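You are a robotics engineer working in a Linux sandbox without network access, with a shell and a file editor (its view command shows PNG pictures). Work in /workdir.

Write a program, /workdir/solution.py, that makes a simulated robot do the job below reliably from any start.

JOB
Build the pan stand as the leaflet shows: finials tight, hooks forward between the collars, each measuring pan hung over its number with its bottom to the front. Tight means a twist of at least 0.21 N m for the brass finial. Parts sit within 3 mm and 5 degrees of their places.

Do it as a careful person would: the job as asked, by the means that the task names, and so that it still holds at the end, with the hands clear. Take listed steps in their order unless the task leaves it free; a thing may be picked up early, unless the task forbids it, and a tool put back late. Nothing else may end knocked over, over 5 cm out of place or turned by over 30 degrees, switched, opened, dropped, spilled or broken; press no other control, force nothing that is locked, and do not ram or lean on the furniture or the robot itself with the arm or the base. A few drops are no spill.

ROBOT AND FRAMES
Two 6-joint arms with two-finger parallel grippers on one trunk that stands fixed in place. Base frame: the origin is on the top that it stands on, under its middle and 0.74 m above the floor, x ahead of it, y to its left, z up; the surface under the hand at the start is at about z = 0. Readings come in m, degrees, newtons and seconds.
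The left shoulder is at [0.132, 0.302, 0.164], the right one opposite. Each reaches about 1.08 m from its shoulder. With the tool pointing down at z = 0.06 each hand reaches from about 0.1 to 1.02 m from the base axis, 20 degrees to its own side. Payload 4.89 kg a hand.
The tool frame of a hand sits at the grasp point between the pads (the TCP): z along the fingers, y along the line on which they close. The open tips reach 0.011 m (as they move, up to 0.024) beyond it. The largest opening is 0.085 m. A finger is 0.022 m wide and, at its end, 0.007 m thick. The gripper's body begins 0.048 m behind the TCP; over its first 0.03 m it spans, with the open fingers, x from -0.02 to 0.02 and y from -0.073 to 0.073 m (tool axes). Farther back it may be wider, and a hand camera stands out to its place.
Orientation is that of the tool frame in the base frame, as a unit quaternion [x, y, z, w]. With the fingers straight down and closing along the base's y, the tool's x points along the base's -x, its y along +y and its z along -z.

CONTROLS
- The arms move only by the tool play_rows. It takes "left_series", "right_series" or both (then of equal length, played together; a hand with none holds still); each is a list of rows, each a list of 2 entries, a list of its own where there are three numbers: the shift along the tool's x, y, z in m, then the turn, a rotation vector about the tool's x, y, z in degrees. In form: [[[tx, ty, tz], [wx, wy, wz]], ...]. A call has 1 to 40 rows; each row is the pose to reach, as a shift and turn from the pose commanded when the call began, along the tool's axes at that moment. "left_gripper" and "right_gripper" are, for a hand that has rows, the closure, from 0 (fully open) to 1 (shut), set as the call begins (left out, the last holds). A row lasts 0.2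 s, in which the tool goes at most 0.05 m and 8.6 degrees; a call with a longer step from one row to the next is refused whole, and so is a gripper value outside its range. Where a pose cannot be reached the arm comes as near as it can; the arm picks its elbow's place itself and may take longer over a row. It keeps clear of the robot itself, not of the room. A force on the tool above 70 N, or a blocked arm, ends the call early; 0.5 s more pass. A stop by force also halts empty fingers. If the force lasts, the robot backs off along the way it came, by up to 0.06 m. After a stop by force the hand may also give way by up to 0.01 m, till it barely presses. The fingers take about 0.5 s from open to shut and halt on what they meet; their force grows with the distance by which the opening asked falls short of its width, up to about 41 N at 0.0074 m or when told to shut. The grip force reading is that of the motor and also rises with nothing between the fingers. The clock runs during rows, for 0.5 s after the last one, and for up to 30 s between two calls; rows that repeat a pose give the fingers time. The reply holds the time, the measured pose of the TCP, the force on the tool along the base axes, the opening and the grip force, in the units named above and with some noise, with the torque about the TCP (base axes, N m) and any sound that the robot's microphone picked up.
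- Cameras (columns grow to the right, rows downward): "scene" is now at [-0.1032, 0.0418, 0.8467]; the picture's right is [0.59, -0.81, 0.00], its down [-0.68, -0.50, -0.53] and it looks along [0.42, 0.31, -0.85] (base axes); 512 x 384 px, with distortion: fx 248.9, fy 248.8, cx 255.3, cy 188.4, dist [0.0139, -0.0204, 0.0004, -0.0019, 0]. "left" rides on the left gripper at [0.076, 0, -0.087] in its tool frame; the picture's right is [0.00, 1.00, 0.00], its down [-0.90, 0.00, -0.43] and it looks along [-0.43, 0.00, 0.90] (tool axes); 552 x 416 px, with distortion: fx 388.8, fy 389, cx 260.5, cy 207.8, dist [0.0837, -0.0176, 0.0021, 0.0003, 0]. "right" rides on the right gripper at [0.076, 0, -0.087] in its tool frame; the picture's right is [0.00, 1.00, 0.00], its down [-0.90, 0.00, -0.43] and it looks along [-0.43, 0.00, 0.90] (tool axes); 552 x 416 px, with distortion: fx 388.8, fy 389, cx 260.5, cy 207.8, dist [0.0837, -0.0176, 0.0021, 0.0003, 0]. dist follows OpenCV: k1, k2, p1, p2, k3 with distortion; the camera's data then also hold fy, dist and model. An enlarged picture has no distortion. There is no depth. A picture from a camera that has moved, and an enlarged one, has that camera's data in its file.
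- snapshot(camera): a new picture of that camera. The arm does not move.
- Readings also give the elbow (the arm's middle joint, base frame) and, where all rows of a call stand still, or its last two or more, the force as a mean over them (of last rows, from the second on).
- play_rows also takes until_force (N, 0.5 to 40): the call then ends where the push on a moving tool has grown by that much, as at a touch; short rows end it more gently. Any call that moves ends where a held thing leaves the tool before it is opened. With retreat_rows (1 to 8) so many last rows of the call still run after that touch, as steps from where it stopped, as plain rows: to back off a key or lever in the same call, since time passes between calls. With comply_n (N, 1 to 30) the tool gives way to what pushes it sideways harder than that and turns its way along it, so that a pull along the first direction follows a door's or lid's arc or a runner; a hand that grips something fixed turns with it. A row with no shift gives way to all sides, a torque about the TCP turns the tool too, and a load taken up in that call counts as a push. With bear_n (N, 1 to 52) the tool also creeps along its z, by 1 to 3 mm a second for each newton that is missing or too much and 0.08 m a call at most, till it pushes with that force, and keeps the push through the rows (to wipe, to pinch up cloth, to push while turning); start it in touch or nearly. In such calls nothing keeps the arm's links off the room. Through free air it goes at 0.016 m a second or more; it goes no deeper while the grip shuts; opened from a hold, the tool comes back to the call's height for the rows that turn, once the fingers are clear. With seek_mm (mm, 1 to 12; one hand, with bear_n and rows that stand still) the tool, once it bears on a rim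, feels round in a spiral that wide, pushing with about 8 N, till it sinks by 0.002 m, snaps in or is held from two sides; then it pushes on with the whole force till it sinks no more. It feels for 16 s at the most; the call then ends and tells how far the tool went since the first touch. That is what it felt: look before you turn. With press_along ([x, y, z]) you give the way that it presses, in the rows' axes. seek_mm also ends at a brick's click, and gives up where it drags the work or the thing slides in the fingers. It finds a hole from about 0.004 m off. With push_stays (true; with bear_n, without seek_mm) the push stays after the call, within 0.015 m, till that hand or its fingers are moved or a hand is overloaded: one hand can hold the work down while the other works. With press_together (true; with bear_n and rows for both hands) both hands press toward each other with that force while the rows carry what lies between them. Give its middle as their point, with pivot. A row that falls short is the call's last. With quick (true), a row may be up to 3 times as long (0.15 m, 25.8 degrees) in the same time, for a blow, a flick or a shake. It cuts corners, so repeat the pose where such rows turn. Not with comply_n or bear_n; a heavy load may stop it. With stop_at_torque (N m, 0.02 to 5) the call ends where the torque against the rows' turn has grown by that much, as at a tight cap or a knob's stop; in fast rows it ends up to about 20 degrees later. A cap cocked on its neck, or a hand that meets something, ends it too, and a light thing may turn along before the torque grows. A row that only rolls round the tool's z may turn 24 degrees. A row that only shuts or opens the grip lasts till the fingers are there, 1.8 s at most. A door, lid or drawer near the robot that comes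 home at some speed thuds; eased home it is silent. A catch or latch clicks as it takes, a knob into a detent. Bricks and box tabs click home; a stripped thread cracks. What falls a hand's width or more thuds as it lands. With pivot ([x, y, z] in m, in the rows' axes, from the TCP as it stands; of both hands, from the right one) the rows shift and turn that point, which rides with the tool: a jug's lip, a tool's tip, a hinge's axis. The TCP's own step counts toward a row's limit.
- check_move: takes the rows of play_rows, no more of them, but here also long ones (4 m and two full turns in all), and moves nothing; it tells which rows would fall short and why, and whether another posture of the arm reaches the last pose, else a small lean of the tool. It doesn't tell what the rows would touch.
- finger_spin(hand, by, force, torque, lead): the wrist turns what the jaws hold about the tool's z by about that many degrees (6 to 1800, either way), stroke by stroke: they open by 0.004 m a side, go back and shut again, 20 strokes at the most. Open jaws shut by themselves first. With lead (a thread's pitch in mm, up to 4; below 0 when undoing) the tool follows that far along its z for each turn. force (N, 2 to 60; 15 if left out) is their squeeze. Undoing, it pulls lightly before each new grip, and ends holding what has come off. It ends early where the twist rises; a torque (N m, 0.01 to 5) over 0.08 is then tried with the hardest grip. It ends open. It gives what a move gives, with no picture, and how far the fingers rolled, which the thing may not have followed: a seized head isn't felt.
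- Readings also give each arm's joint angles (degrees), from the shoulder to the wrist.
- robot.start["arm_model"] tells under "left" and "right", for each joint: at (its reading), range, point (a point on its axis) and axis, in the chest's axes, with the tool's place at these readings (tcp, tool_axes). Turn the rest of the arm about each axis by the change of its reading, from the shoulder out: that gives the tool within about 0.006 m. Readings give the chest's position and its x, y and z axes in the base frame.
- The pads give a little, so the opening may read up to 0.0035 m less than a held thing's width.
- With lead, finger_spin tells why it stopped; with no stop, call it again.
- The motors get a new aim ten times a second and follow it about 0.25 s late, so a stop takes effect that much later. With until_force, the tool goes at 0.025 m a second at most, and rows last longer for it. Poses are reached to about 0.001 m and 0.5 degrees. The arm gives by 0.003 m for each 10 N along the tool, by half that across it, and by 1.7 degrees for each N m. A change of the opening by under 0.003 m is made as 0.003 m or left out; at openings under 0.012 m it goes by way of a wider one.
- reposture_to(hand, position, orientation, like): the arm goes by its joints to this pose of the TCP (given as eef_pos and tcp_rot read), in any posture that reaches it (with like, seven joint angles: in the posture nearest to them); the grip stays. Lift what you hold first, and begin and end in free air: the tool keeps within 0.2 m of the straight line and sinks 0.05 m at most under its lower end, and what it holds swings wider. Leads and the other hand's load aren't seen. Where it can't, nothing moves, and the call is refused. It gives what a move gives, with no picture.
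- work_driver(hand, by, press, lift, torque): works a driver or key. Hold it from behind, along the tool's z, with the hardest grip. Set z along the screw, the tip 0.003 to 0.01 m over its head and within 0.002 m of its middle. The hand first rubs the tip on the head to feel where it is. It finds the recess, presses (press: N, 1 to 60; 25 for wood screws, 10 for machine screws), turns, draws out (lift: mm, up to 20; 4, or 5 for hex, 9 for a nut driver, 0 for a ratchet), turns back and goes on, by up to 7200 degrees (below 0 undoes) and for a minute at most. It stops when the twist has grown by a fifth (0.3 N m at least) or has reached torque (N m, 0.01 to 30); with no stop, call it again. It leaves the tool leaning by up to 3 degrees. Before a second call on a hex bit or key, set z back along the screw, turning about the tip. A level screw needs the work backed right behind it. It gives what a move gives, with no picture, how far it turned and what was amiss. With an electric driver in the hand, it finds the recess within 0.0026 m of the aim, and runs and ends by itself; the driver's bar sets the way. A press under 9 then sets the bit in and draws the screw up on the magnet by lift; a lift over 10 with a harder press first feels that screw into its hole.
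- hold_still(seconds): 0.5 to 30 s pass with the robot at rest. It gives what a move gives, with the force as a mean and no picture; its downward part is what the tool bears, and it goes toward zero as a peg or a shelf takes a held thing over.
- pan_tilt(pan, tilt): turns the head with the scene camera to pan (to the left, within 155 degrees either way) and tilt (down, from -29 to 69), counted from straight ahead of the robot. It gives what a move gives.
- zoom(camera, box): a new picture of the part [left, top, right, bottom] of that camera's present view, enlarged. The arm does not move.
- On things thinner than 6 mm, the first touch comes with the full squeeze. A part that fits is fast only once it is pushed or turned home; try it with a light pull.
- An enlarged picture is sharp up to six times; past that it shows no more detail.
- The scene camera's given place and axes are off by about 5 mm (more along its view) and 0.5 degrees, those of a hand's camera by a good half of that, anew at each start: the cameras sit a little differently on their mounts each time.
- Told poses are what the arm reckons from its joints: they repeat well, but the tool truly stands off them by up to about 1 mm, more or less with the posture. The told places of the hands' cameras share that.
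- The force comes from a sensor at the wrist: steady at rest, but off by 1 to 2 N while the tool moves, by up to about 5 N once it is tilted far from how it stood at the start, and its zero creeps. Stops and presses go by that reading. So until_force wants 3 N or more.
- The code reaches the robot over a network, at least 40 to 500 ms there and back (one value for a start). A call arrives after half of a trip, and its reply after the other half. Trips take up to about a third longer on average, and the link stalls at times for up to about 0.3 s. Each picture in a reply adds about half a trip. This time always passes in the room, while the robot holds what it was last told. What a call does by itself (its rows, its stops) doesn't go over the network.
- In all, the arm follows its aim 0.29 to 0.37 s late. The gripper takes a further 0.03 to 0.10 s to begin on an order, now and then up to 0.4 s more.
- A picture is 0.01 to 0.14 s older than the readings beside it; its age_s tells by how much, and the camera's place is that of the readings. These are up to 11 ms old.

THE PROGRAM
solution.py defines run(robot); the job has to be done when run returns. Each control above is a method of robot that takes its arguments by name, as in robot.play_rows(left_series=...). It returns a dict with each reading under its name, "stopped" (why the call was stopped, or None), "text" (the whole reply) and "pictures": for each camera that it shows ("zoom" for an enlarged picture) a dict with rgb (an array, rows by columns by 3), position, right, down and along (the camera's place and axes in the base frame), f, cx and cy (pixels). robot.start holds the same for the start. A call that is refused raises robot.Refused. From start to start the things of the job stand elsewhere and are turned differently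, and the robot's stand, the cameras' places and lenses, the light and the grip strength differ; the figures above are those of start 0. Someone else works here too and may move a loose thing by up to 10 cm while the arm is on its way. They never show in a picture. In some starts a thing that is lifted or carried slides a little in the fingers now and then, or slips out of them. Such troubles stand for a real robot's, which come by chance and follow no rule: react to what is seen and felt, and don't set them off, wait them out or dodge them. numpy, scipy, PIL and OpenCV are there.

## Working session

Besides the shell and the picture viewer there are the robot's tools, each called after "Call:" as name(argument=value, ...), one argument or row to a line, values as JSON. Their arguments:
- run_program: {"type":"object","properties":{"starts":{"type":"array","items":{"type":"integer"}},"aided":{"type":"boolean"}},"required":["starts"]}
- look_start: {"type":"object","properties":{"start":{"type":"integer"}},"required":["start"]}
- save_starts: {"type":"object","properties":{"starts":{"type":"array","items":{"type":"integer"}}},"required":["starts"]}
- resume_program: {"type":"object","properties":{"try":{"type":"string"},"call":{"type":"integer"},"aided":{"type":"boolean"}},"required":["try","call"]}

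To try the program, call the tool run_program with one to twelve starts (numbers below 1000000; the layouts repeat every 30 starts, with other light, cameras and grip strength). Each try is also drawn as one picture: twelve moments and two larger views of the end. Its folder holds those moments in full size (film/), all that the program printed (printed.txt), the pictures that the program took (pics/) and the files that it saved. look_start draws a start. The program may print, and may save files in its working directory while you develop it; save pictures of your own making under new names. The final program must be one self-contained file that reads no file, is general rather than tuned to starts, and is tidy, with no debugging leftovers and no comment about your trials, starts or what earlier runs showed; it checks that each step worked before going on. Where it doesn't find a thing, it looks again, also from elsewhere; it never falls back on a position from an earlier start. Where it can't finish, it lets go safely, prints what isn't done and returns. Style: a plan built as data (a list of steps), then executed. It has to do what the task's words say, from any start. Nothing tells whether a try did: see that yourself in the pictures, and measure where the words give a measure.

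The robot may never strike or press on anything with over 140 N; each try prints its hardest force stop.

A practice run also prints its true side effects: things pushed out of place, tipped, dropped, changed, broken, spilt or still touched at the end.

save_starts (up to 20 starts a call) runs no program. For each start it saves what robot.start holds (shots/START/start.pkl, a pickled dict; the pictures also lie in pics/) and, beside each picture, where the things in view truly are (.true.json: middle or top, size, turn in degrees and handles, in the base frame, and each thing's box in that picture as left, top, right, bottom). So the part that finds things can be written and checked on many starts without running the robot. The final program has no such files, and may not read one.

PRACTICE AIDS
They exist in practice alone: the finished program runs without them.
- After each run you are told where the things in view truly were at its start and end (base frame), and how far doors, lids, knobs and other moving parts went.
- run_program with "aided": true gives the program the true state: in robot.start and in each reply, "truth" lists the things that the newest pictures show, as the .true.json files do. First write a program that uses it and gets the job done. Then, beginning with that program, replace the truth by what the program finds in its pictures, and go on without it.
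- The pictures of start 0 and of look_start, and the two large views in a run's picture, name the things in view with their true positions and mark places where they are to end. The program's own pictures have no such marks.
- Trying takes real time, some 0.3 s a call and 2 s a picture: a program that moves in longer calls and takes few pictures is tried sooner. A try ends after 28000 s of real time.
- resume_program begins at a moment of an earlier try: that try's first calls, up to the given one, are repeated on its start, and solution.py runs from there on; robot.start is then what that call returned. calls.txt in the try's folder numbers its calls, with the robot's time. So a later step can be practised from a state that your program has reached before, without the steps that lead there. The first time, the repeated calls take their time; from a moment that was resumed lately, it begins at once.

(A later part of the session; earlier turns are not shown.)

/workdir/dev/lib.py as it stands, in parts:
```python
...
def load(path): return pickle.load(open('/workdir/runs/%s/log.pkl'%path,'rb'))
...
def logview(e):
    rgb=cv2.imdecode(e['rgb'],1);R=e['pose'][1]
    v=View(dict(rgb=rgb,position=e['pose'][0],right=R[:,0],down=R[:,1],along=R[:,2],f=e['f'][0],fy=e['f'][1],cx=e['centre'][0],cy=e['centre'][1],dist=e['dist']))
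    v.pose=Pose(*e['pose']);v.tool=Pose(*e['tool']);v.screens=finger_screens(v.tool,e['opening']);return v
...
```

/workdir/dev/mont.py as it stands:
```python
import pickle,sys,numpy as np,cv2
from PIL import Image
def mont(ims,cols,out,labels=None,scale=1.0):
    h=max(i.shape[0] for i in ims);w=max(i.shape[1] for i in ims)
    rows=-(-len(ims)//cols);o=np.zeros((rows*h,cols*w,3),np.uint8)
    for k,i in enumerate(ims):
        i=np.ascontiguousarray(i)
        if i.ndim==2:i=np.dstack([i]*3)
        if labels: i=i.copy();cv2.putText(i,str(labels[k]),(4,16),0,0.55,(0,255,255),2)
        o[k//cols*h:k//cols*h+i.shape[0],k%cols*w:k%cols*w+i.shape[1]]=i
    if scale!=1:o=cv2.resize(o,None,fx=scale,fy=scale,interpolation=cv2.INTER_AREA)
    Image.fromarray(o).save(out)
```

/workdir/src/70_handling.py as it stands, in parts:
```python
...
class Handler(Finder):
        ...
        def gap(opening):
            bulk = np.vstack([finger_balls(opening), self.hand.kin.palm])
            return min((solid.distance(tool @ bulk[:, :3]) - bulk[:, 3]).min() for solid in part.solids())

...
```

```bash
cd /workdir/runs; grep "study\|SLIP\|change\|move\|touch\|short" 038_start155/notes.txt | sed -n '/SLIP 40/,$p' | cut -c1-135 | grep -v "change" | head -42; cd ../dev; python3 - <<'EOF'
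from lib import *
L=load('038_start155');n=[k for k,e in enumerate(L) if e.get('study') and e['study'][0]=='40 ml pan'];print(n[:60])
EOF
```

```text
   SLIP 40 ml pan hand [447.5 390.4 142.5] mm [ 114.2   -57.98 -113.27] deg part [447.  390.4 142.4] mm [-175.26  -77.9    -0.57] deg f
   study 40 ml pan [378.  27.  20.] [240, 241, 242] 0.28 [373.8  60.8  49.1] mm [-85.4   16.45  90.77] deg up [-0.28  0.96 -0.01]
   study 40 ml pan [267. 111.  20.] [243, 244, 245] 0.21 [280.6 157.1   3. ] mm [-83.63 -31.95 -93.86] deg up [ 0.53 -0.85 -0.06]
   study 40 ml pan [404. 334.  20.] [246, 247, 248] 0.23 [410.6 342.9  35.5] mm [-89.15  27.82  91.76] deg up [-0.47  0.88 -0.03]
   study 40 ml pan [371. 154.  20.] [249, 250, 251] 0.11 [380.2 152.3  -4.4] mm [-100.43  -54.41  107.84] deg up [ 0.81  0.55 -0.18]
   study 40 ml pan [456. 800.  26.] [252, 253, 254] 0.14 [421.7 806.2  31.5] mm [ 24.81  26.27 136.18] deg up [-0.44  0.62 -0.65]
   study 40 ml pan [368. -47.  20.] [263, 264, 265] 0.07 [321.6 -23.8  20.1] mm [  4.05  15.89 -90.6 ] deg up [-0.27 -0.96 -0.01]
   study 40 ml pan [326. 197.  20.] [266, 267, 268] 0.13 [368.  213.2  12.3] mm [-175.8    -3.62   92.89] deg up [ 0.06  1.   -0.05]
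   study 40 ml pan [291. -11.  20.] [269, 270, 271] 0.17 [294.4 -30.9   4.5] mm [ 91.53 -19.85  98.2 ] deg up [ 0.34  0.93 -0.13]
   study 40 ml pan [447. 211.  20.] [272, 273, 274] 0.07 [423.3 218.7  25. ] mm [  1.9   20.88 -96.53] deg up [-0.36 -0.93 -0.11]
   study 40 ml pan [456. 800.  26.] [275, 276, 277] 0.14 [411.1 810.9  25.7] mm [  1.91   2.15 130.39] deg up [-0.04  0.76 -0.65]
   study 40 ml pan [411. 328.  20.] [286, 287, 288] 0.32 [411.6 319.4  24.1] mm [ 89.89   0.51 -89.06] deg up [-0.01 -1.    0.02]
   study 40 ml pan [484. 439.  20.] [289, 290, 291] 0.24 [528.2 493.9  -3.4] mm [-87.33 -27.66 -95.7 ] deg up [ 0.46 -0.88 -0.09]
   study 40 ml pan [ 249. 1009.   20.] [292, 293, 294] 0.10 [203.9 993.   31.2] mm [ 20.94   0.01 -14.  ] deg up [-0.   -0.24  0.97]
   study 40 ml pan [579. 450.  20.] [295, 296, 297] 0.28 [561.8 510.3  39. ] mm [-93.18  20.89  81.31] deg up [-0.36  0.92  0.14]
   study 40 ml pan [456. 800.  26.] [298, 299, 300] 0.15 [401.5 808.3  28.4] mm [  1.13   1.13 130.35] deg up [-0.02  0.76 -0.65]
   move left 40 ml pan [411.6 319.4  24.1] mm [ 89.89   0.51 -89.06] deg tool [430.7 310.7  39. ] mm [-162.92  -28.3   146.01] deg to [
   #989 play_rows | stopped in row 6 (left hand): touch
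   move left 40 ml pan [411.6 319.4  24.1] mm [ 89.89   0.51 -89.06] deg tool [432.  309.7  40.8] mm [-162.92  -28.3   146.01] deg to [
   #993 play_rows | stopped in row 6 (left hand): touch
   move left 40 ml pan [411.6 319.4  24.1] mm [ 89.89   0.51 -89.06] deg tool [425.2 321.8  37.1] mm [ -4.16  21.61 168.69] deg to [500
   #997 play_rows | stopped in row 7 (left hand): touch
   move left 40 ml pan [411.6 319.4  24.1] mm [ 89.89   0.51 -89.06] deg tool [426.4 322.3  39.8] mm [ -4.16  21.61 168.69] deg to [500
   #1001 play_rows | stopped in row 8 (left hand): touch
   study 40 ml pan [426. 351.  24.] [301, 302, 303] 0.38 [414.8 347.9  42. ] mm [ 91.94  16.24 -83.58] deg up [-0.28 -0.95  0.11]
   study 40 ml pan [418. 328.  20.] [310, 311, 312] 0.27 [413.  327.9  35. ] mm [ 92.57  41.83 -86.31] deg up [-0.67 -0.74  0.05]
   study 40 ml pan [486. 443.  20.] [313, 314, 315] 0.26 [473.5 470.1  -1.9] mm [-87.88 -22.79  85.  ] deg up [0.39 0.92 0.08]
   study 40 ml pan [501. 343.  20.] [316, 317, 318] 0.28 [470.8 320.6   4.6] mm [ 81.38 -39.31 -76.32] deg up [ 0.63 -0.75  0.18]
   study 40 ml pan [393. 458.  20.] [319, 320, 321] 0.35 [410.4 450.6  22.5] mm [ 89.67   2.97 -95.31] deg up [-0.05 -0.99 -0.09]
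   study 40 ml pan [426. 351.  24.] [322, 323, 324] 0.41 [410.6 352.1  22.3] mm [-89.78  -0.48  83.52] deg up [0.01 0.99 0.11]
   move left 40 ml pan [410.6 352.1  22.3] mm [-89.78  -0.48  83.52] deg tool [429.2 354.3  31.9] mm [ 174.67  -32.39 -167.64] deg to [
   study 40 ml pan [425. 321.  21.] [325, 326, 327] 0.34 [408.9 346.3   6.6] mm [-87.42 -20.46  83.09] deg up [0.35 0.93 0.11]
   study 40 ml pan [483. 349.  20.] [334, 335, 336] 0.26 [468.2 375.4   4.2] mm [ -81.79  -17.63 -115.13] deg up [ 0.3  -0.86 -0.4 ]
   study 40 ml pan [479. 472.  20.] [337, 338, 339] 0.27 [473.7 477.8  -9. ] mm [ 87.78 -40.06 -86.47] deg up [ 0.64 -0.76  0.05]
   study 40 ml pan [272. 852.  20.] [340, 341, 342] 0.06 [245.3 824.4  16.8] mm [ 19.91  30.95 125.17] deg up [-0.51  0.7  -0.49]
   study 40 ml pan [416. 854.  20.] [343, 344, 345] 0.06 [367.  868.1  56.5] mm [ 19.54  31.38 -55.77] deg up [-0.52 -0.71  0.48]
   study 40 ml pan [425. 321.  21.] [346, 347, 348] 0.44 [413.2 317.8  29.6] mm [ 90.76   6.9  -84.66] deg up [-0.12 -0.99  0.09]
   move left 40 ml pan [413.2 317.8  29.6] mm [ 90.76   6.9  -84.66] deg tool [431.8 317.2  39.6] mm [-178.18  -32.95  176.35] deg to [
   study 40 ml pan [427. 349.  24.] [349, 350, 351] 0.41 [413.2 308.   25.1] mm [ 90.35   2.49 -83.71] deg up [-0.04 -0.99  0.11]
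   study 40 ml pan [160. 620.  20.] [358, 359, 360] 0.17 [136.4 582.   -9.5] mm [102.37 -22.04 -85.76] deg up [ 0.38 -0.92  0.07]
   study 40 ml pan [143. 735.  20.] [361, 362, 363] 0.23 [ 91.7 769.4  22. ] mm [-76.87  11.56  85.79] deg up [-0.2   0.98  0.07]
   study 40 ml pan [391. 339.  20.] [364, 365, 366] 0.21 [417.5 300.2  16.1] mm [ 96.61   7.61 100.03] deg up [-0.13  0.98 -0.17]
[240, 241, 242, 243, 244, 245, 246, 247, 248, 249, 250, 251, 252, 253, 254, 263, 264, 265, 266, 267, 268, 269, 270, 271, 272, 273, 274, 275, 276, 277, 286, 287, 288, 289, 290, 291, 292, 293, 294, 295, 296, 297, 298, 299, 300, 301, 302, 303, 310, 311, 312, 313, 314, 315, 316, 317, 318, 319, 320, 321]
```

```bash
cd /workdir/dev; python3 - <<'EOF'
from lib import *
L=load('038_start155');ims=[]
for n in list(range(228,240))[:0]+[234,235,236,237,238,239,286,287,288]:
    ims.append(cv2.resize(logview(L[n]).rgb,None,fx=0.8,fy=0.8,interpolation=cv2.INTER_AREA))
mont(ims,3,'/workdir/pics/a.png',['']*9)
EOF
grep -m4 -A0 "change" <(sed -n '/SLIP 40/,$p' ../runs/038_start155/notes.txt)
```

```text
   change [0.3776 0.027  0.02  ] 16.5
   change [0.2666 0.1113 0.02  ] 13.8
   change [0.4037 0.3344 0.02  ] 16.1
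   change [0.3709 0.1538 0.02  ] 14.8
```

View /workdir/pics/a.png

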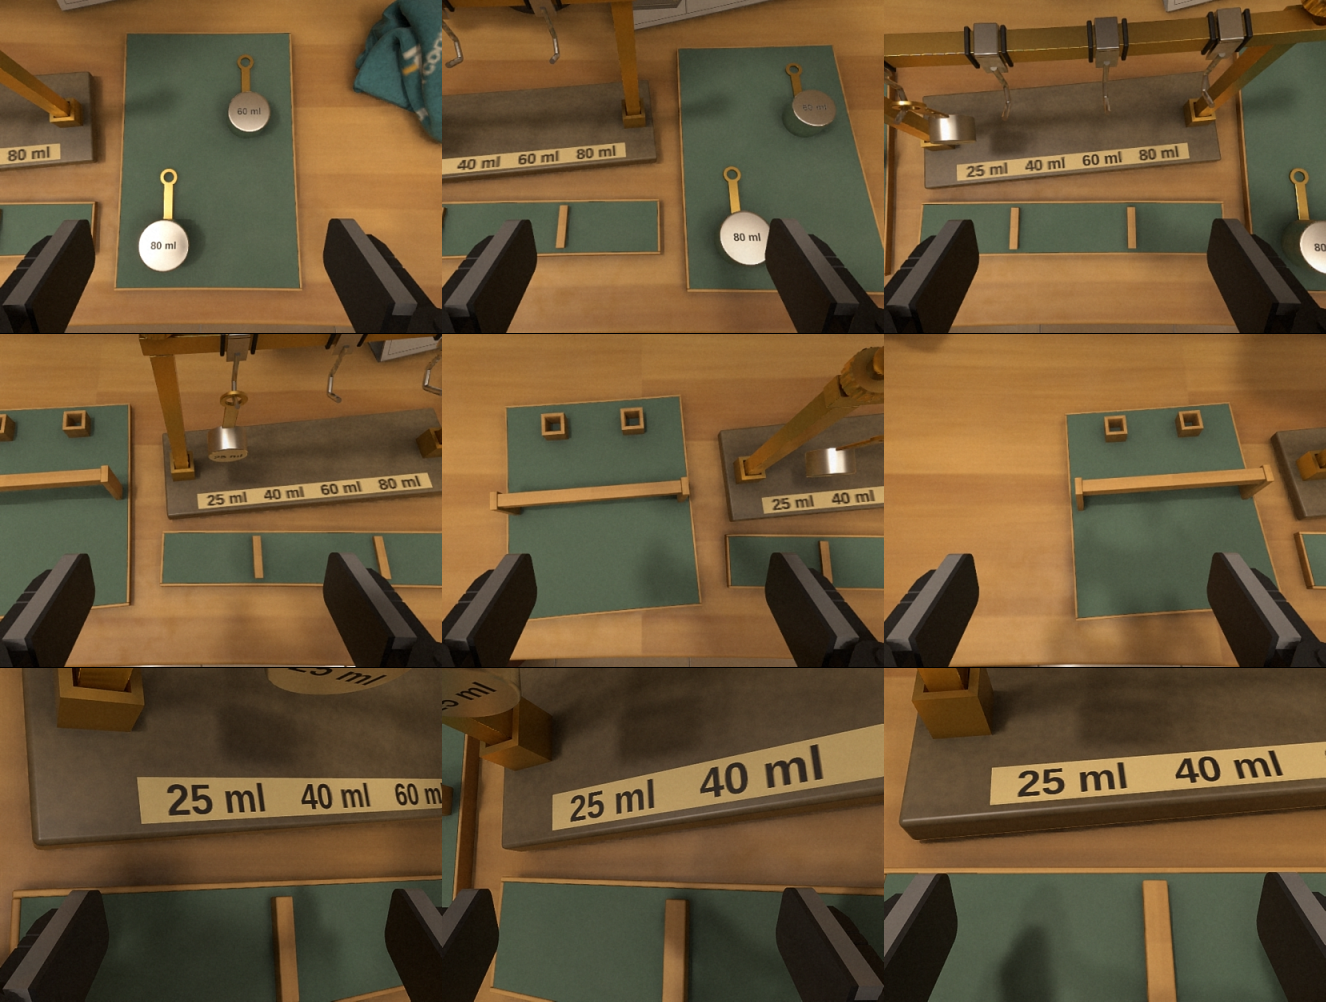

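```bash
cd /workdir/runs; ls 038_start155 038_start155/film | head -40; python3 -c "
from PIL import Image
im=Image.open('038_start155/film.png');print(im.size);w,h=im.size
im.crop((0,int(h*0.5),w,h)).save('/workdir/pics/a.png')"
```

```text
038_start155:
calls.txt
film
film.png
log.pkl
notes.txt
pics
printed.txt
solution.py
states.pkl

038_start155/film:
00_0s.png
01_105s.png
02_227s.png
03_435s.png
04_991s.png
05_1388s.png
06_1708s.png
07_2365s.png
08_3244s.png
09_4001s.png
10_4683s.png
11_5282s.png
(1280, 1000)
```

View /workdir/pics/a.png

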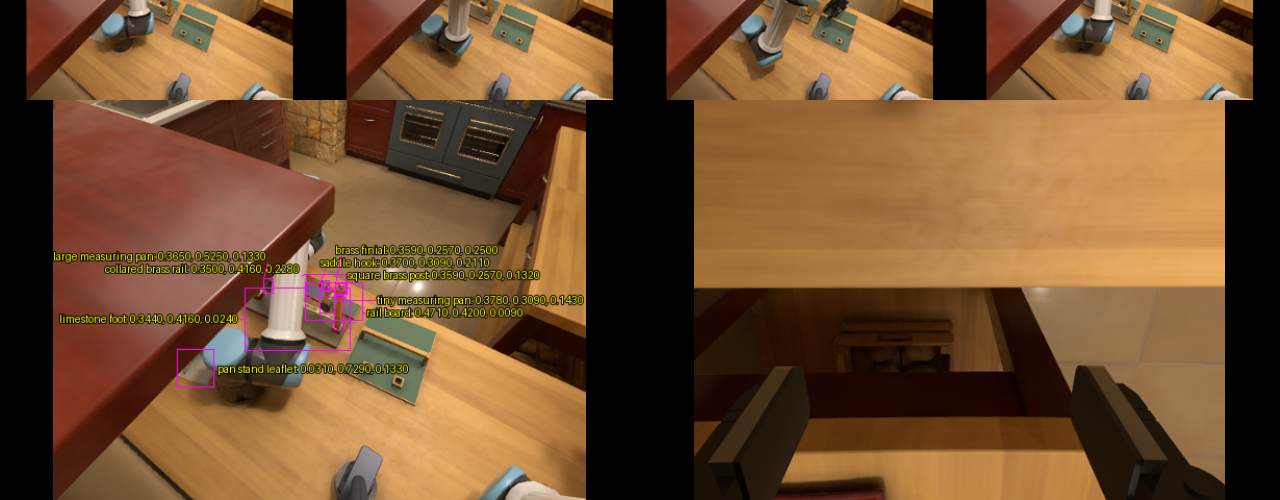

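```bash
cd /workdir/dev; cat > pairs.py <<'EOF'
from lib import *
def rounds(run):
    """(old entries, new entries) for every repeat of the round views."""
    L=load(run);before=[];k=0
    while k<len(L):
        e=L[k]
        if e['step'].startswith('looking') or (e['step'] in('clearing the site',) and False):
            before=[]
            while k<len(L) and L[k]['step'].startswith('looking'): before.append(L[k]);k+=1
            continue
        same=lambda a,b:np.linalg.norm(a['tool'][0]-b['tool'][0])<0.002
        if before and any(same(e,b) for b in before) and not e.get('study'):
            P=[];k0=k
            while k<len(L) and any(same(L[k],b) for b in before) and not L[k].get('study'):
                P.append((next(b for b in before if same(L[k],b)),L[k]));k+=1
            if len(P)>2: yield k0,P
            continue
        k+=1
EOF
cat > t.py <<'EOF'
from pairs import *
def news(now,old):
    a,b=(cv2.GaussianBlur(np.log(v.rgb.astype(np.float32)+20),(0,0),1.0) for v in (now,old))
    k=np.ones((3,3));d=cv2.medianBlur(cv2.resize(a-b,None,fx=0.125,fy=0.125,interpolation=cv2.INTER_AREA),5)
    a=a-np.median(a-b,axis=(0,1))
    return np.maximum(np.maximum(a-cv2.dilate(b,k),cv2.erode(b,k)-a),0).max(2)
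ims=[]
for run,pick in (('038_start155',{0:4,2:3,5:3}),('038_start150',{1:3})):
    for j,(k,P) in enumerate(rounds(run)):
        if j in pick:
            o,n=map(logview,P[pick[j]]);print(run,k,o.tool.gap(n.tool),np.median(n.rgb/(o.rgb+1.0),axis=(0,1)),cv2.phaseCorrelate(*(v.rgb.mean(2) for v in(o,n))))
            ims+=[n.rgb,cv2.cvtColor(np.uint8(np.clip(n.news(o)*255,0,255)),cv2.COLOR_GRAY2RGB),cv2.cvtColor(np.uint8(np.clip(news(n,o)*1000,0,255)),cv2.COLOR_GRAY2RGB)]
mont([cv2.resize(i,None,fx=0.7,fy=0.7,interpolation=cv2.INTER_AREA) for i in ims],3,'/workdir/pics/a.png',['']*len(ims))
EOF
python3 t.py
```

```text
038_start155 110 (0.0010488088481701314, 0.3601422855247498) [0.984 0.981 0.974] ((-0.08317590486353765, 1.8621550201194736), 0.8086852931977849)
038_start155 144 (0.0008602325267042712, 0.15585385991182693) [0.9   0.896 0.882] ((-0.11602818691181938, 0.17100359519886865), 0.575082401508152)
038_start155 234 (0.0009486832980504854, 0.2554928984285575) [0.91  0.907 0.895] ((-0.5629220129956138, -1.147968094153498), 0.7948045291533022)
038_start150 121 (0.0008062257748298075, 0.11459971499588334) [0.983 0.98  0.975] ((0.4551165161603876, 0.03020139431748703), 0.9317328665708313)
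```

View /workdir/pics/a.png

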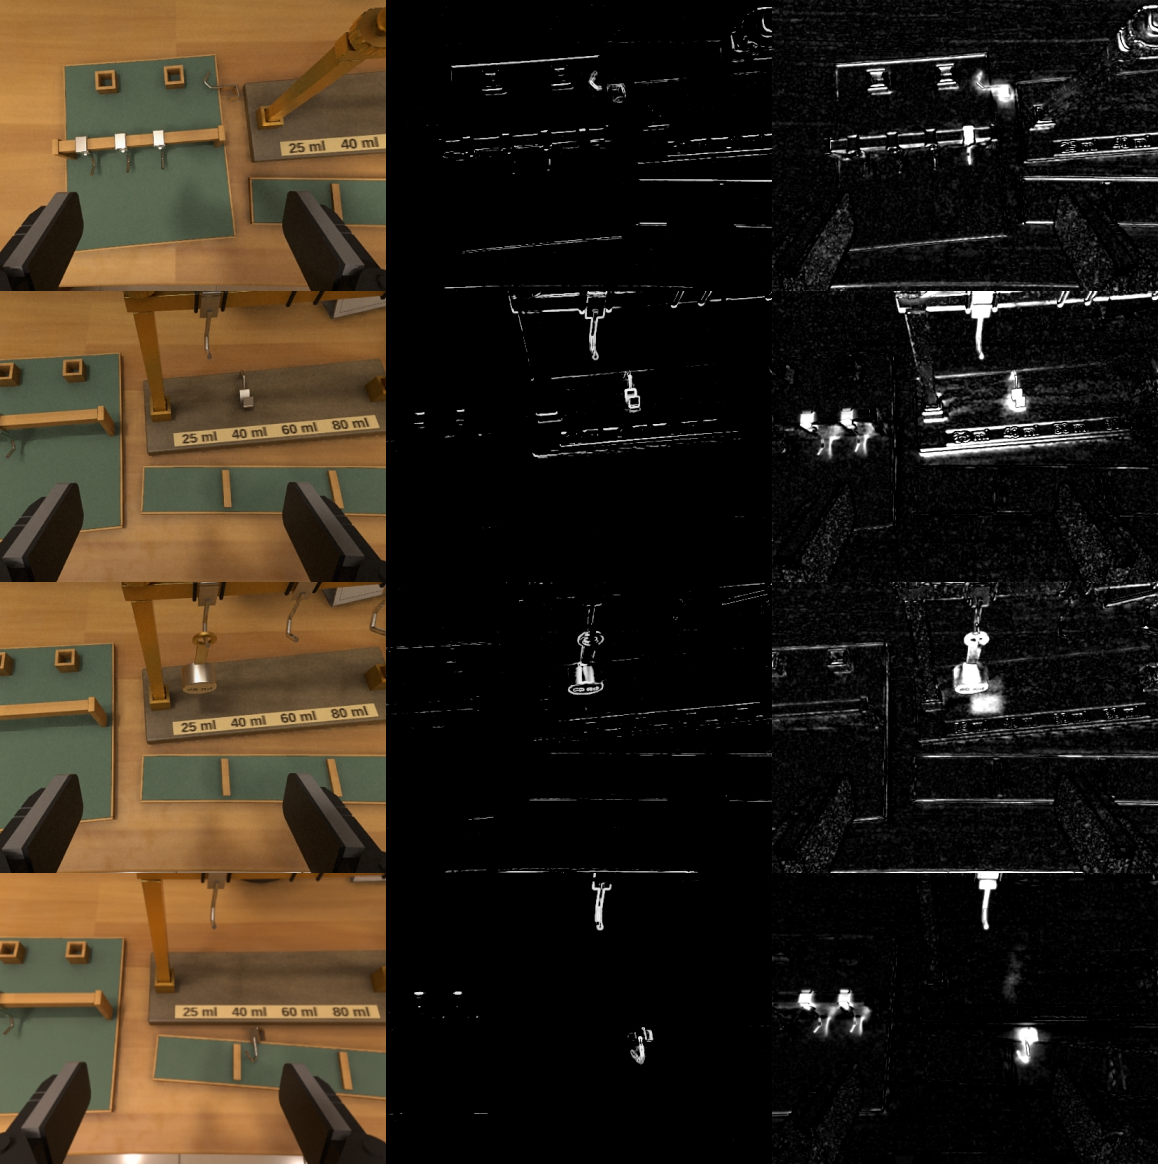

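```bash
cd /workdir; wc -l src/* ; ls dev | head -100; ls runs 2>/dev/null | tail -5; ls
```

```text
  105 src/10_geometry.py
  117 src/15_shapes.py
  102 src/20_kinematics.py
  151 src/30_motion.py
  223 src/40_vision.py
  132 src/50_parts.py
  197 src/60_bench.py
  118 src/65_finding.py
  340 src/70_handling.py
  383 src/80_job.py
 1868 total
base0.py
base1.py
cam.py
case.py
clear.py
debug.py
dropstat.py
dry.py
dryall.sh
e1.py
e2.py
e3.py
ed.py
explore1.py
fall.py
kin.py
layouts.py
lib.py
mk.py
mont.py
notes.sh
pairs.py
show.py
src_bak1
src_bak2
src_bak3
src_bak4
t.py
t_fine.py
t_prec.py
t_survey.py
v1.py
v10.py
v11.py
v12.py
v13.py
v14.py
v2.py
v20.py
v3.py
v30.py
v31.py
v32.py
v33.py
v34.py
v35.py
v36.py
v4.py
v40.py
v41.py
v42.py
v43.py
v44.py
v45.py
v46.py
v5.py
v50.py
v51.py
v52.py
v6.py
v60.py
v61.py
v62.py
v63.py
v64.py
v65.py
v66.py
v7.py
v70.py
v71.py
v72.py
v8.py
v9.py
037_start148
037_start149
038_start150
038_start152
038_start155
dev
pics
runs
shots
solution.py
src
start0
```

```bash
cd /workdir; cat src/10_geometry.py src/15_shapes.py src/20_kinematics.py
```

```text
import functools
import itertools

import cv2
import numpy as np
from scipy.spatial.transform import Rotation

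X, Y, Z = np.eye(3)


class Trouble(Exception):
    """A step did not work out."""


class Slipped(Trouble):
    """What the hand held has left it."""


# ---------------------------------------------------------------- geometry

def unit(v):
    v = np.asarray(v, float)
    return v / np.linalg.norm(v, axis=-1, keepdims=True)


def turn(axis, degrees):
    return Rotation.from_rotvec(np.asarray(axis, float) * degrees, degrees=True).as_matrix()


def onto(a, b):
    """The least turn that brings one direction onto another."""
    return Rotation.align_vectors([b], [a])[0].as_matrix()


def angle(a, b):
    return float(np.degrees(np.arccos(np.clip(unit(a) @ unit(b), -1, 1))))


def wrap(degrees, period=360):
    return (degrees + period / 2) % period - period / 2


class Pose:
    """A place p and axes R. `a @ b` chains poses or carries points."""

    def __init__(self, p=(0, 0, 0), R=None):
        self.p = np.array(p, float)
        self.R = np.eye(3) if R is None else np.array(R, float)

    def __matmul__(self, other):
        if isinstance(other, Pose):
            return Pose(self @ other.p, self.R @ other.R)
        return np.asarray(other, float) @ self.R.T + self.p

    def inv(self):
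        return Pose(-self.p @ self.R, self.R.T)

    def shifted(self, by):
        return Pose(self.p + by, self.R)

    def turned(self, axis, degrees, about=None):
        about = self.p if about is None else about
        R = turn(axis, degrees)
        return Pose(about + R @ (self.p - about), R @ self.R)

    def nudged(self, by):
        """Shifted by by[:3] (mm) and turned by by[3:] (degrees), both in its own axes."""
        return self @ Pose(np.asarray(by[:3]) / 1000, turn(by[3:], 1))

    def toward(self, other, share):
        step = Rotation.from_matrix(self.R.T @ other.R).as_rotvec(degrees=True)
        return Pose(self.p + share * (other.p - self.p), self.R @ turn(step, share))

    def levelled(self, z=0.0):
        return flat([*self.p[:2], z], self.yaw)

    def gap(self, other):
        """Distance (m) and turn (degrees) to another pose."""
        return (float(np.linalg.norm(other.p - self.p)),
                float(np.degrees(Rotation.from_matrix(self.R.T @ other.R).magnitude())))

    @property
    def yaw(self):
        """The heading, read from the y axis so that a roll about it does not matter."""
        return float(np.degrees(np.arctan2(-self.R[0, 1], self.R[1, 1])))

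    def __repr__(self):
        turns = Rotation.from_matrix(self.R).as_euler('ZYX', degrees=True)
        return '%s mm %s deg' % (np.round(self.p * 1000, 1), np.round(turns, 2))


def flat(p, yaw=0.0):
    return Pose(p, turn(Z, yaw))


def down(yaw=0.0, tilt=0.0):
    """Tool axes with the fingers down. At yaw 0 they close along y and the camera is on the
    robot's side; a positive tilt leans the wrist away from the camera's side."""
    return turn(Z, yaw) @ np.diag([-1.0, 1.0, -1.0]) @ turn(Y, tilt)


def balls(a, b, radius):
    """A rod from a to b as rows of x, y, z, radius."""
    count = int(np.linalg.norm(np.subtract(b, a)) / (0.7 * radius)) + 2
    return np.c_[np.linspace(a, b, count), np.full(count, radius)]


# ---------------------------------------------------------------- shapes and their edges

def stroke(corners, step):
    """Points along a run of corners, each with the run's direction there."""
    rows = []
    for a, b in zip(corners, corners[1:]):
        a, b = np.asarray(a, float), np.asarray(b, float)
        count = int(np.clip(np.linalg.norm(b - a) / step, 1, 200))
        rows.append(np.c_[a + np.outer((np.arange(count) + 0.5) / count, b - a), np.tile(unit(b - a), (count, 1))])
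    return np.vstack(rows)


def hoop(centre, radius, step, u=X, v=Y):
    a = np.linspace(0, 2 * np.pi, int(np.clip(2 * np.pi * radius / step, 8, 90)), endpoint=False)[:, None]
    return np.c_[centre + radius * (np.cos(a) * u + np.sin(a) * v), np.cos(a) * v - np.sin(a) * u]


def slab_span(start, way, half):
    """From where to where rays run between the planes at -half and +half."""
    way = np.where(np.abs(way) < 1e-12, 1e-12, way)
    a, b = (-half - start) / way, (half - start) / way
    return np.minimum(a, b), np.maximum(a, b)


def round_span(start, way, radius):
    """From where to where rays run within a radius of the origin."""
    aa = np.maximum((way ** 2).sum(1), 1e-18)
    middle = -(start * way).sum(1) / aa
    inside = radius ** 2 - ((start + middle[:, None] * way) ** 2).sum(1)
    half = np.where(inside > 0, np.sqrt(np.abs(inside) / aa), -1)
    return middle - half, middle + half


class Solid:
    """A box, rod (round its z) or ball in a part's frame. Flat ones are marks that hide nothing."""

    def __init__(self, kind, pose, half, drawn=True):
        self.kind, self.pose, self.half, self.drawn = kind, pose, np.array(half, float), drawn

    def edges(self, eye, step):
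        (a, b, h), eye = self.half, self.pose.inv() @ eye
        levels = {-h, h}
        if self.kind == 'box':
            corners = [(a, b), (-a, b), (-a, -b), (a, -b), (a, b)]
            rows = [stroke([(*c, z) for c in corners], step) for z in levels]
            rows += [stroke([(*c, -h), (*c, h)], step) for c in corners[:4] if h]
        elif self.kind == 'rod':
            rows = [hoop(z * Z, a, step) for z in levels if 2 * a > min(step * 3, h)]
            far = np.hypot(*eye[:2])
            if not h and abs(eye[2]) < 0.35 * far:
                rows = []
            if h and far > a:
                for side in (-1, 1):
                    rim = turn(Z, side * np.degrees(np.arccos(a / far))) @ [*eye[:2] * a / far, 0]
                    rows.append(stroke([rim - h * Z, rim + h * Z], step))
        else:
            share = a / np.linalg.norm(eye)
            u = unit(np.cross(eye, [0.6, 0.8, 0.01]))
            rows = [hoop(eye * share ** 2, a * np.sqrt(1 - share ** 2), step, u, np.cross(unit(eye), u))]
        rows = np.vstack(rows + [np.zeros((0, 6))])
        return np.c_[self.pose @ rows[:, :3], rows[:, 3:] @ self.pose.R.T]

    def hides(self, points, eye):
        half = self.half - 0.00005
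        if half[2] <= 0:
            return np.zeros(len(points), bool)
        start = self.pose.inv() @ points
        way = self.pose.inv() @ eye - start
        near, far = slab_span(start, way, half)
        if self.kind != 'box':
            count = 2 if self.kind == 'rod' else 3
            near[:, 0], far[:, 0] = near[:, 1], far[:, 1] = round_span(start[:, :count], way[:, :count], half[0])
        return np.maximum(near.max(1), 0) < np.minimum(far.min(1), 1)

    def distance(self, points):
        local = np.abs((points - self.pose.p) @ self.pose.R)
        out = local - self.half
        if self.kind == 'ball':
            return np.linalg.norm(local, axis=-1) - self.half[0]
        if self.kind == 'rod':
            out = np.stack([np.hypot(local[..., 0], local[..., 1]) - self.half[0], out[..., 2]], -1)
        return np.linalg.norm(np.maximum(out, 0), axis=-1) + np.minimum(out.max(-1), 0)

    def bulk(self):
        """Balls that roughly fill the solid."""
        k = self.half.argmax()
        radius = np.delete(self.half, k).max()
        end = np.eye(3)[k] * (self.half[k] - 0.7 * radius) * (self.half[k] > radius)
        return balls(self.pose @ -end, self.pose @ end, 1.2 * radius)

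    def placed(self, pose):
        return Solid(self.kind, pose @ self.pose, self.half, self.drawn)


def block(low, high, drawn=True):
    """A box between two corners, given in mm."""
    low, high = np.array(low) / 1000, np.array(high) / 1000
    return Solid('box', Pose((low + high) / 2), np.abs(high - low) / 2, drawn)


def rod(a, b, radius, axis=Z, drawn=True):
    """A round bar from a to b in mm, or a circle about an axis if they are the same."""
    a, b = np.array(a) / 1000, np.array(b) / 1000
    length = np.linalg.norm(b - a)
    return Solid('rod', Pose((a + b) / 2, onto(Z, b - a if length else axis)), [radius / 1000, radius / 1000, length / 2], drawn)


def ball(centre, radius):
    return Solid('ball', Pose(np.array(centre) / 1000), [radius / 1000] * 3)


def outline(shape, eye, step):
    """The edge points of a shape that an eye in its frame sees: place, direction, number of the solid."""
    rows = np.vstack([np.insert(solid.edges(eye, step), 6, k, axis=1) for k, solid in enumerate(shape) if solid.drawn])
    return rows[~np.any([solid.hides(rows[:, :3], eye) for solid in shape], axis=0)]

# ---------------------------------------------------------------- the arms' model

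CAMERA = Pose([0.076, 0, -0.087], np.array([[0, 1, 0], [-0.9026, 0, -0.4305], [-0.4305, 0, 0.9026]]).T)
JOINTS = [0, 1, 3, 4, 5, 6]


class Kinematics:
    """Joint angles to poses and back, and the arm's bulk as a set of balls."""

    def __init__(self, start, name):
        model, chest = start['arm_model'][name], np.array(start['chest position'])
        self.mirror = np.array([1, 1 if name == 'left' else -1, 1])
        self.at = np.array(model['at'])[JOINTS]
        self.limits = np.array(model['range'])[JOINTS]
        self.points = np.array(model['point'])[JOINTS] + chest
        self.axes = unit(np.array(model['axis'])[JOINTS])
        axes = Rotation.from_matrix(np.array(model['tool_axes']).T).as_matrix()
        self.tool = Pose(np.array(model['tcp']) + chest, axes)
        base, shoulder, elbow, wrist, knuckle, flange = self.points
        side = -self.mirror[1] * self.axes[1]
        self.offset = (knuckle - base) @ side
        upper, fore = (v - side * (v @ side) for v in (elbow - shoulder, wrist - elbow))
        self.upper, self.fore = np.linalg.norm(upper), np.linalg.norm(fore)
        self.link = abs((flange - knuckle) @ self.axes[4])
        self.hand = (self.tool.p - knuckle) @ axes[:, 2]
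        centre = self.tool.p - self.hand * axes[:, 2]
        links = [(0, balls(base - 0.12 * Z, base + 0.02 * Z, 0.066)),
                 (1, balls(shoulder - 0.08 * side, shoulder + 0.018 * side, 0.064)),
                 (1, balls(shoulder, shoulder + upper, 0.05)),
                 (2, balls(elbow + 0.01 * side, elbow + 0.14 * side, 0.062)),
                 (2, balls(elbow, wrist, 0.044)),
                 (2, balls(wrist, wrist, 0.066)),
                 (3, balls(wrist - 0.028 * side, wrist + 0.128 * side, 0.047)),
                 (4, balls(knuckle - 0.25 * (centre - knuckle), centre, 0.046)),
                 (4, balls(centre - 0.02 * axes[:, 2], centre + 0.09 * axes[:, 2], 0.045))]
        self.link_of = np.concatenate([np.full(len(b), k) for k, b in links])
        self.arm = np.vstack([b for _, b in links])
        self.palm = np.vstack([balls([0, 0, -0.14], [0, 0, -0.085], 0.04),
                               balls([0, -0.053, -0.066], [0, 0.053, -0.066], 0.022),
                               balls([0.04, 0, -0.13], [0.076, 0, -0.1], 0.014),
                               balls([0.081, -0.008, -0.098], [0.081, 0.008, -0.098], 0.026)])

    def frames(self, q):
        """For rows of joint angles, how each link is turned and shifted from the model's stance."""
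        q = np.radians(np.atleast_2d(q) - self.at)
        R, t, out = np.tile(np.eye(3), (len(q), 1, 1)), np.zeros((len(q), 3)), []
        for k in range(6):
            r = Rotation.from_rotvec(q[:, k, None] * self.axes[k]).as_matrix()
            t = t + np.einsum('nij,nj->ni', R, self.points[k] - r @ self.points[k])
            R = R @ r
            out.append((R, t))
        return out

    def poses(self, q):
        return [Pose(t, R) @ self.tool for R, t in zip(*self.frames(q)[5])]

    def solve(self, pose):
        """The joint angles for a pose with the elbow up, or None."""
        x, y, z = np.outer(self.mirror, self.mirror) * pose.R.T
        centre = self.mirror * (pose.p - self.points[0]) - self.hand * z
        far = np.hypot(*centre[:2])
        if far < self.offset + 0.03:
            return None
        heading = np.arctan2(centre[1], centre[0]) + np.arcsin(self.offset / far)
        out = np.array([np.cos(heading), np.sin(heading), 0])
        left = np.cross(Z, out)
        link = unit(np.cross(z, left))
        wrist = centre - self.link * link
        reach = np.hypot(wrist @ out, wrist[2])
        bend = (reach ** 2 - self.upper ** 2 - self.fore ** 2) / (2 * self.upper * self.fore)
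        if abs(bend) > 0.97:
            return None
        elbow = np.arccos(bend)
        lift = np.arctan2(wrist @ out, wrist[2]) - np.arctan2(self.fore * np.sin(elbow), self.upper + self.fore * bend)
        q = np.degrees([-heading, lift, elbow, lift + elbow + np.arctan2(link[2], link @ out),
                        np.arccos(-z @ left), np.arctan2(-link @ y, -link @ x)])
        inside = np.all(q > self.limits[:, 0] + 4) and np.all(q < self.limits[:, 1] - 4)
        return q if inside and 15 < q[4] < 165 else None

    def bulk(self, q, load=None):
        """For rows of joint angles, the centres of the balls of the arm and its load; their radii; their links."""
        hand = self.palm if load is None else np.vstack([self.palm, load])
        model = np.vstack([self.arm, np.c_[self.tool @ hand[:, :3], hand[:, 3]]])
        link_of = np.r_[self.link_of, np.full(len(hand), 5)]
        at = [np.einsum('nij,mj->nmi', R, model[link_of == k, :3]) + t[:, None] for k, (R, t) in enumerate(self.frames(q))]
        return np.concatenate(at, axis=1), model[:, 3], link_of

    def clearance(self, q, obstacles, load=None):
        """The least room (m, up to 0.05) between the arm, with what it carries, and the obstacles or itself."""
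        at, radius, link_of = self.bulk(q, load)
        room, middle = np.full(len(at), 0.05), at.mean(0)
        sweep = np.linalg.norm(at - middle, axis=-1).max(0) + radius + 0.05
        for solid in obstacles:
            near = (link_of > 0) & (solid.distance(middle) < sweep)
            if near.any():
                room = np.minimum(room, (solid.distance(at[:, near]) - radius[near]).min(1))
        for a, b in ((link_of <= 1, link_of >= 3), (link_of == 2, link_of == 5)):
            apart = np.linalg.norm(at[:, a, None] - at[:, None, b], axis=-1) - radius[a, None] - radius[b]
            room = np.minimum(room, apart.min((1, 2)))
        return room
```

```bash
cd /workdir; cat src/30_motion.py
```

```text
# ---------------------------------------------------------------- moving an arm

FULL_OPENING = 0.0853
ROOM = 0.012
GIVE = np.array([0.00015, 0.00015, 0.0003])


def finger_tip(opening):
    """How far the finger tips reach beyond the TCP at an opening."""
    return float(np.interp(opening, [0, 0.02, 0.04, 0.06, 0.075, FULL_OPENING],
                           [0.024, 0.0237, 0.022, 0.0186, 0.0147, 0.011]))


def finger_balls(opening):
    y, tip, rods = opening / 2, finger_tip(opening), []
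    for s in (-1, 1):
        rods += [balls([x, s * (y + 0.0036), tip - 0.004], [x, s * (y + 0.0036), tip - 0.024], 0.004) for x in (-0.0075, 0, 0.0075)]
        rods += [balls([x, s * (y + 0.007), tip - 0.028], [x, s * (y + 0.007), tip - 0.038], 0.007) for x in (-0.005, 0.005)]
        rods += [balls([0, s * (y + 0.014), tip - 0.042], [0, s * (y + 0.021), -0.05], 0.014)]
    return np.vstack(rods)


def eased(count):
    """Shares of a way, slow at both ends."""
    return (1 - np.cos(np.pi * np.arange(1, count + 1) / count)) / 2


class Hand:
    """One hand: readings, straight moves, and planned moves that keep off the obstacles."""

    def __init__(self, robot, name, home, obstacles):
        self.robot, self.name, self.home, self.obstacles = robot, name, home, obstacles
        self.kin = Kinematics(robot.start, name)
        self.load = None
        self.read(robot.start)
        self.aim = self.pose

    def read(self, reply):
        own = {key.split('_', 1)[1]: np.array(value) for key, value in reply.items() if key.startswith(self.name + '_')}
        self.pose = Pose(own['eef_pos'], Rotation.from_quat(own['tcp_rot']).as_matrix())
        self.q, self.opening = own['joint angles'][JOINTS], float(own['opening'])
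        self.force, self.torque = own['wrist_force'], own['torque']
        return reply

    def solids(self):
        """Some boxes round the arm as it stands."""
        at, radius, _ = self.kin.bulk(self.q, [0, 0, -0.02, 0.07])
        corners = 1000 * np.hstack([at[0] - radius[:, None], at[0] + radius[:, None]])
        return [block(rows[:, :3].min(0), rows[:, 3:].max(0)) for rows in np.array_split(corners, 12)]

    def play(self, poses, opening=None, **options):
        """Plays poses as rows. Returns why it stopped early, or None."""
        if opening is not None:
            options[self.name + '_gripper'] = float(np.clip(1 - opening / FULL_OPENING, 0, 1))
        for k in range(0, len(poses), 40):
            way = [self.aim] + poses[k:k + 40]
            steps = [self.aim.inv() @ pose for pose in way[1:]]
            rows = [[s.p.tolist(), Rotation.from_matrix(s.R).as_rotvec(degrees=True).tolist()] for s in steps]
            reply = self.read(self.robot.play_rows(**{self.name + '_series': rows}, **options))
            self.aim = way[-1]
            if 'bear_n' in options:
                self.aim = self.pose @ Pose(-GIVE * (self.force @ self.pose.R))
            elif 'out of reach' in reply['text']:
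                self.aim = self.pose
            elif reply['stopped']:
                passed = [a.toward(b, s) for a, b in zip(way, way[1:]) for s in np.linspace(0, 1, 9)]
                self.aim = min(passed, key=lambda pose: np.dot(pose.gap(self.pose), [1, 0.001]))
                if self.aim.gap(self.pose)[0] > 0.003:
                    self.aim = self.pose
            if self.load is not None and (self.opening < 0.002 or 'left the tool' in reply['text']):
                self.load = None
                raise Slipped('what was held has slipped out of the fingers')
            if reply['stopped']:
                return reply['stopped']
        return None

    def line(self, goal, speed=0.1, **options):
        """Moves straight to a pose."""
        far, degrees = self.aim.gap(goal)
        count = int(np.ceil(np.pi / 2 * max(far / (0.2 * speed), degrees / 7, 0.6)))
        return self.play([self.aim.toward(goal, s) for s in eased(count)] + [goal], **options)

    def grip(self, opening):
        """Drives the fingers toward an opening and returns the opening that they reach."""
        self.play([self.aim] * 3, opening=opening)
        return self.opening

    def route(self, goal, opening=None, start=None, load=None):
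        """Joint angles to pass on the way to a pose (from here or a start), or None if no way with room is found."""
        begin, end = self.q if start is None else self.kin.solve(start), self.kin.solve(goal)
        if begin is None or end is None:
            return None
        bulk = [finger_balls(self.opening if opening is None else opening), self.load, load]
        obstacles, bulk = self.obstacles(), np.vstack([rows for rows in bulk if rows is not None])
        first, last = self.kin.clearance([begin, end], obstacles, bulk)
        if last < 0.002:
            return None

        def variants(pose, q):
            out = [q]
            for z, x in itertools.product((pose.p[2], pose.p[2] + 0.06, 0.22, 0.3, 0.34), (0, 0.42, 0.48, 0.55)):
                if pose.p[2] <= z <= 0.34:
                    other = self.kin.solve(Pose([max(x, pose.p[0]), pose.p[1], z], pose.R))
                    if other is not None and all(np.abs(other - o).max() > 1 for o in out):
                        out.append(other)
            return out

        known = {}

        def free(a, b):
            key = (a.tobytes(), b.tobytes())
            if key not in known:
                q = np.linspace(a, b, int(np.abs((b - a) * [1, 1, 1, 0.6, 0.6, 0.5]).max() / 1.5) + 2)
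                need = np.full(len(q), ROOM)
                for edge, room in ((begin, first), (end, last)):
                    need = np.minimum(need, room - 0.001 + 0.0006 * np.abs(q - edge).max(1))
                known[key] = bool(np.all(self.kin.clearance(q, obstacles, bulk) >= need))
            return known[key]

        ways = [[begin, a, b, end] for a, b in itertools.product(variants(start or self.pose, begin), variants(goal, end))]
        ways.sort(key=lambda way: np.linalg.norm(np.diff(way, axis=0)[:, :5], axis=1).sum())
        for way in ways:
            if free(way[0], way[1]) and free(way[2], way[3]) and free(way[1], way[2]):
                return way
        return None

    def go(self, goal, speed=0.2, opening=None):
        """Moves to a pose by a way that keeps off all that is known."""
        way = self.route(goal, opening)
        if way is None:
            raise Trouble('no free way to %s' % goal)
        poses = []
        for a, b in zip(way, way[1:]):
            if np.abs(b - a).max() > 1e-6:
                along = self.kin.poses(np.linspace(a, b, 13))
                far, degrees = 12 * np.max([u.gap(v) for u, v in zip(along, along[1:])], axis=0)
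                count = int(np.ceil(np.pi / 2 * max(far / (0.2 * speed), degrees / 7.5, 1)))
                poses += self.kin.poses(a + np.outer(eased(count), b - a))
        stopped = self.play(poses[:-1] + [goal, goal], opening)
        if stopped:
            raise Trouble(stopped)
        for _ in range(3):
            far, degrees = self.pose.gap(goal)
            if far < 0.0012 and degrees < 0.55:
                return
            self.aim = self.pose
            self.line(goal, 0.05)
        if self.pose.gap(goal)[0] > 0.004:
            raise Trouble('the arm fell short of %s' % goal)
```

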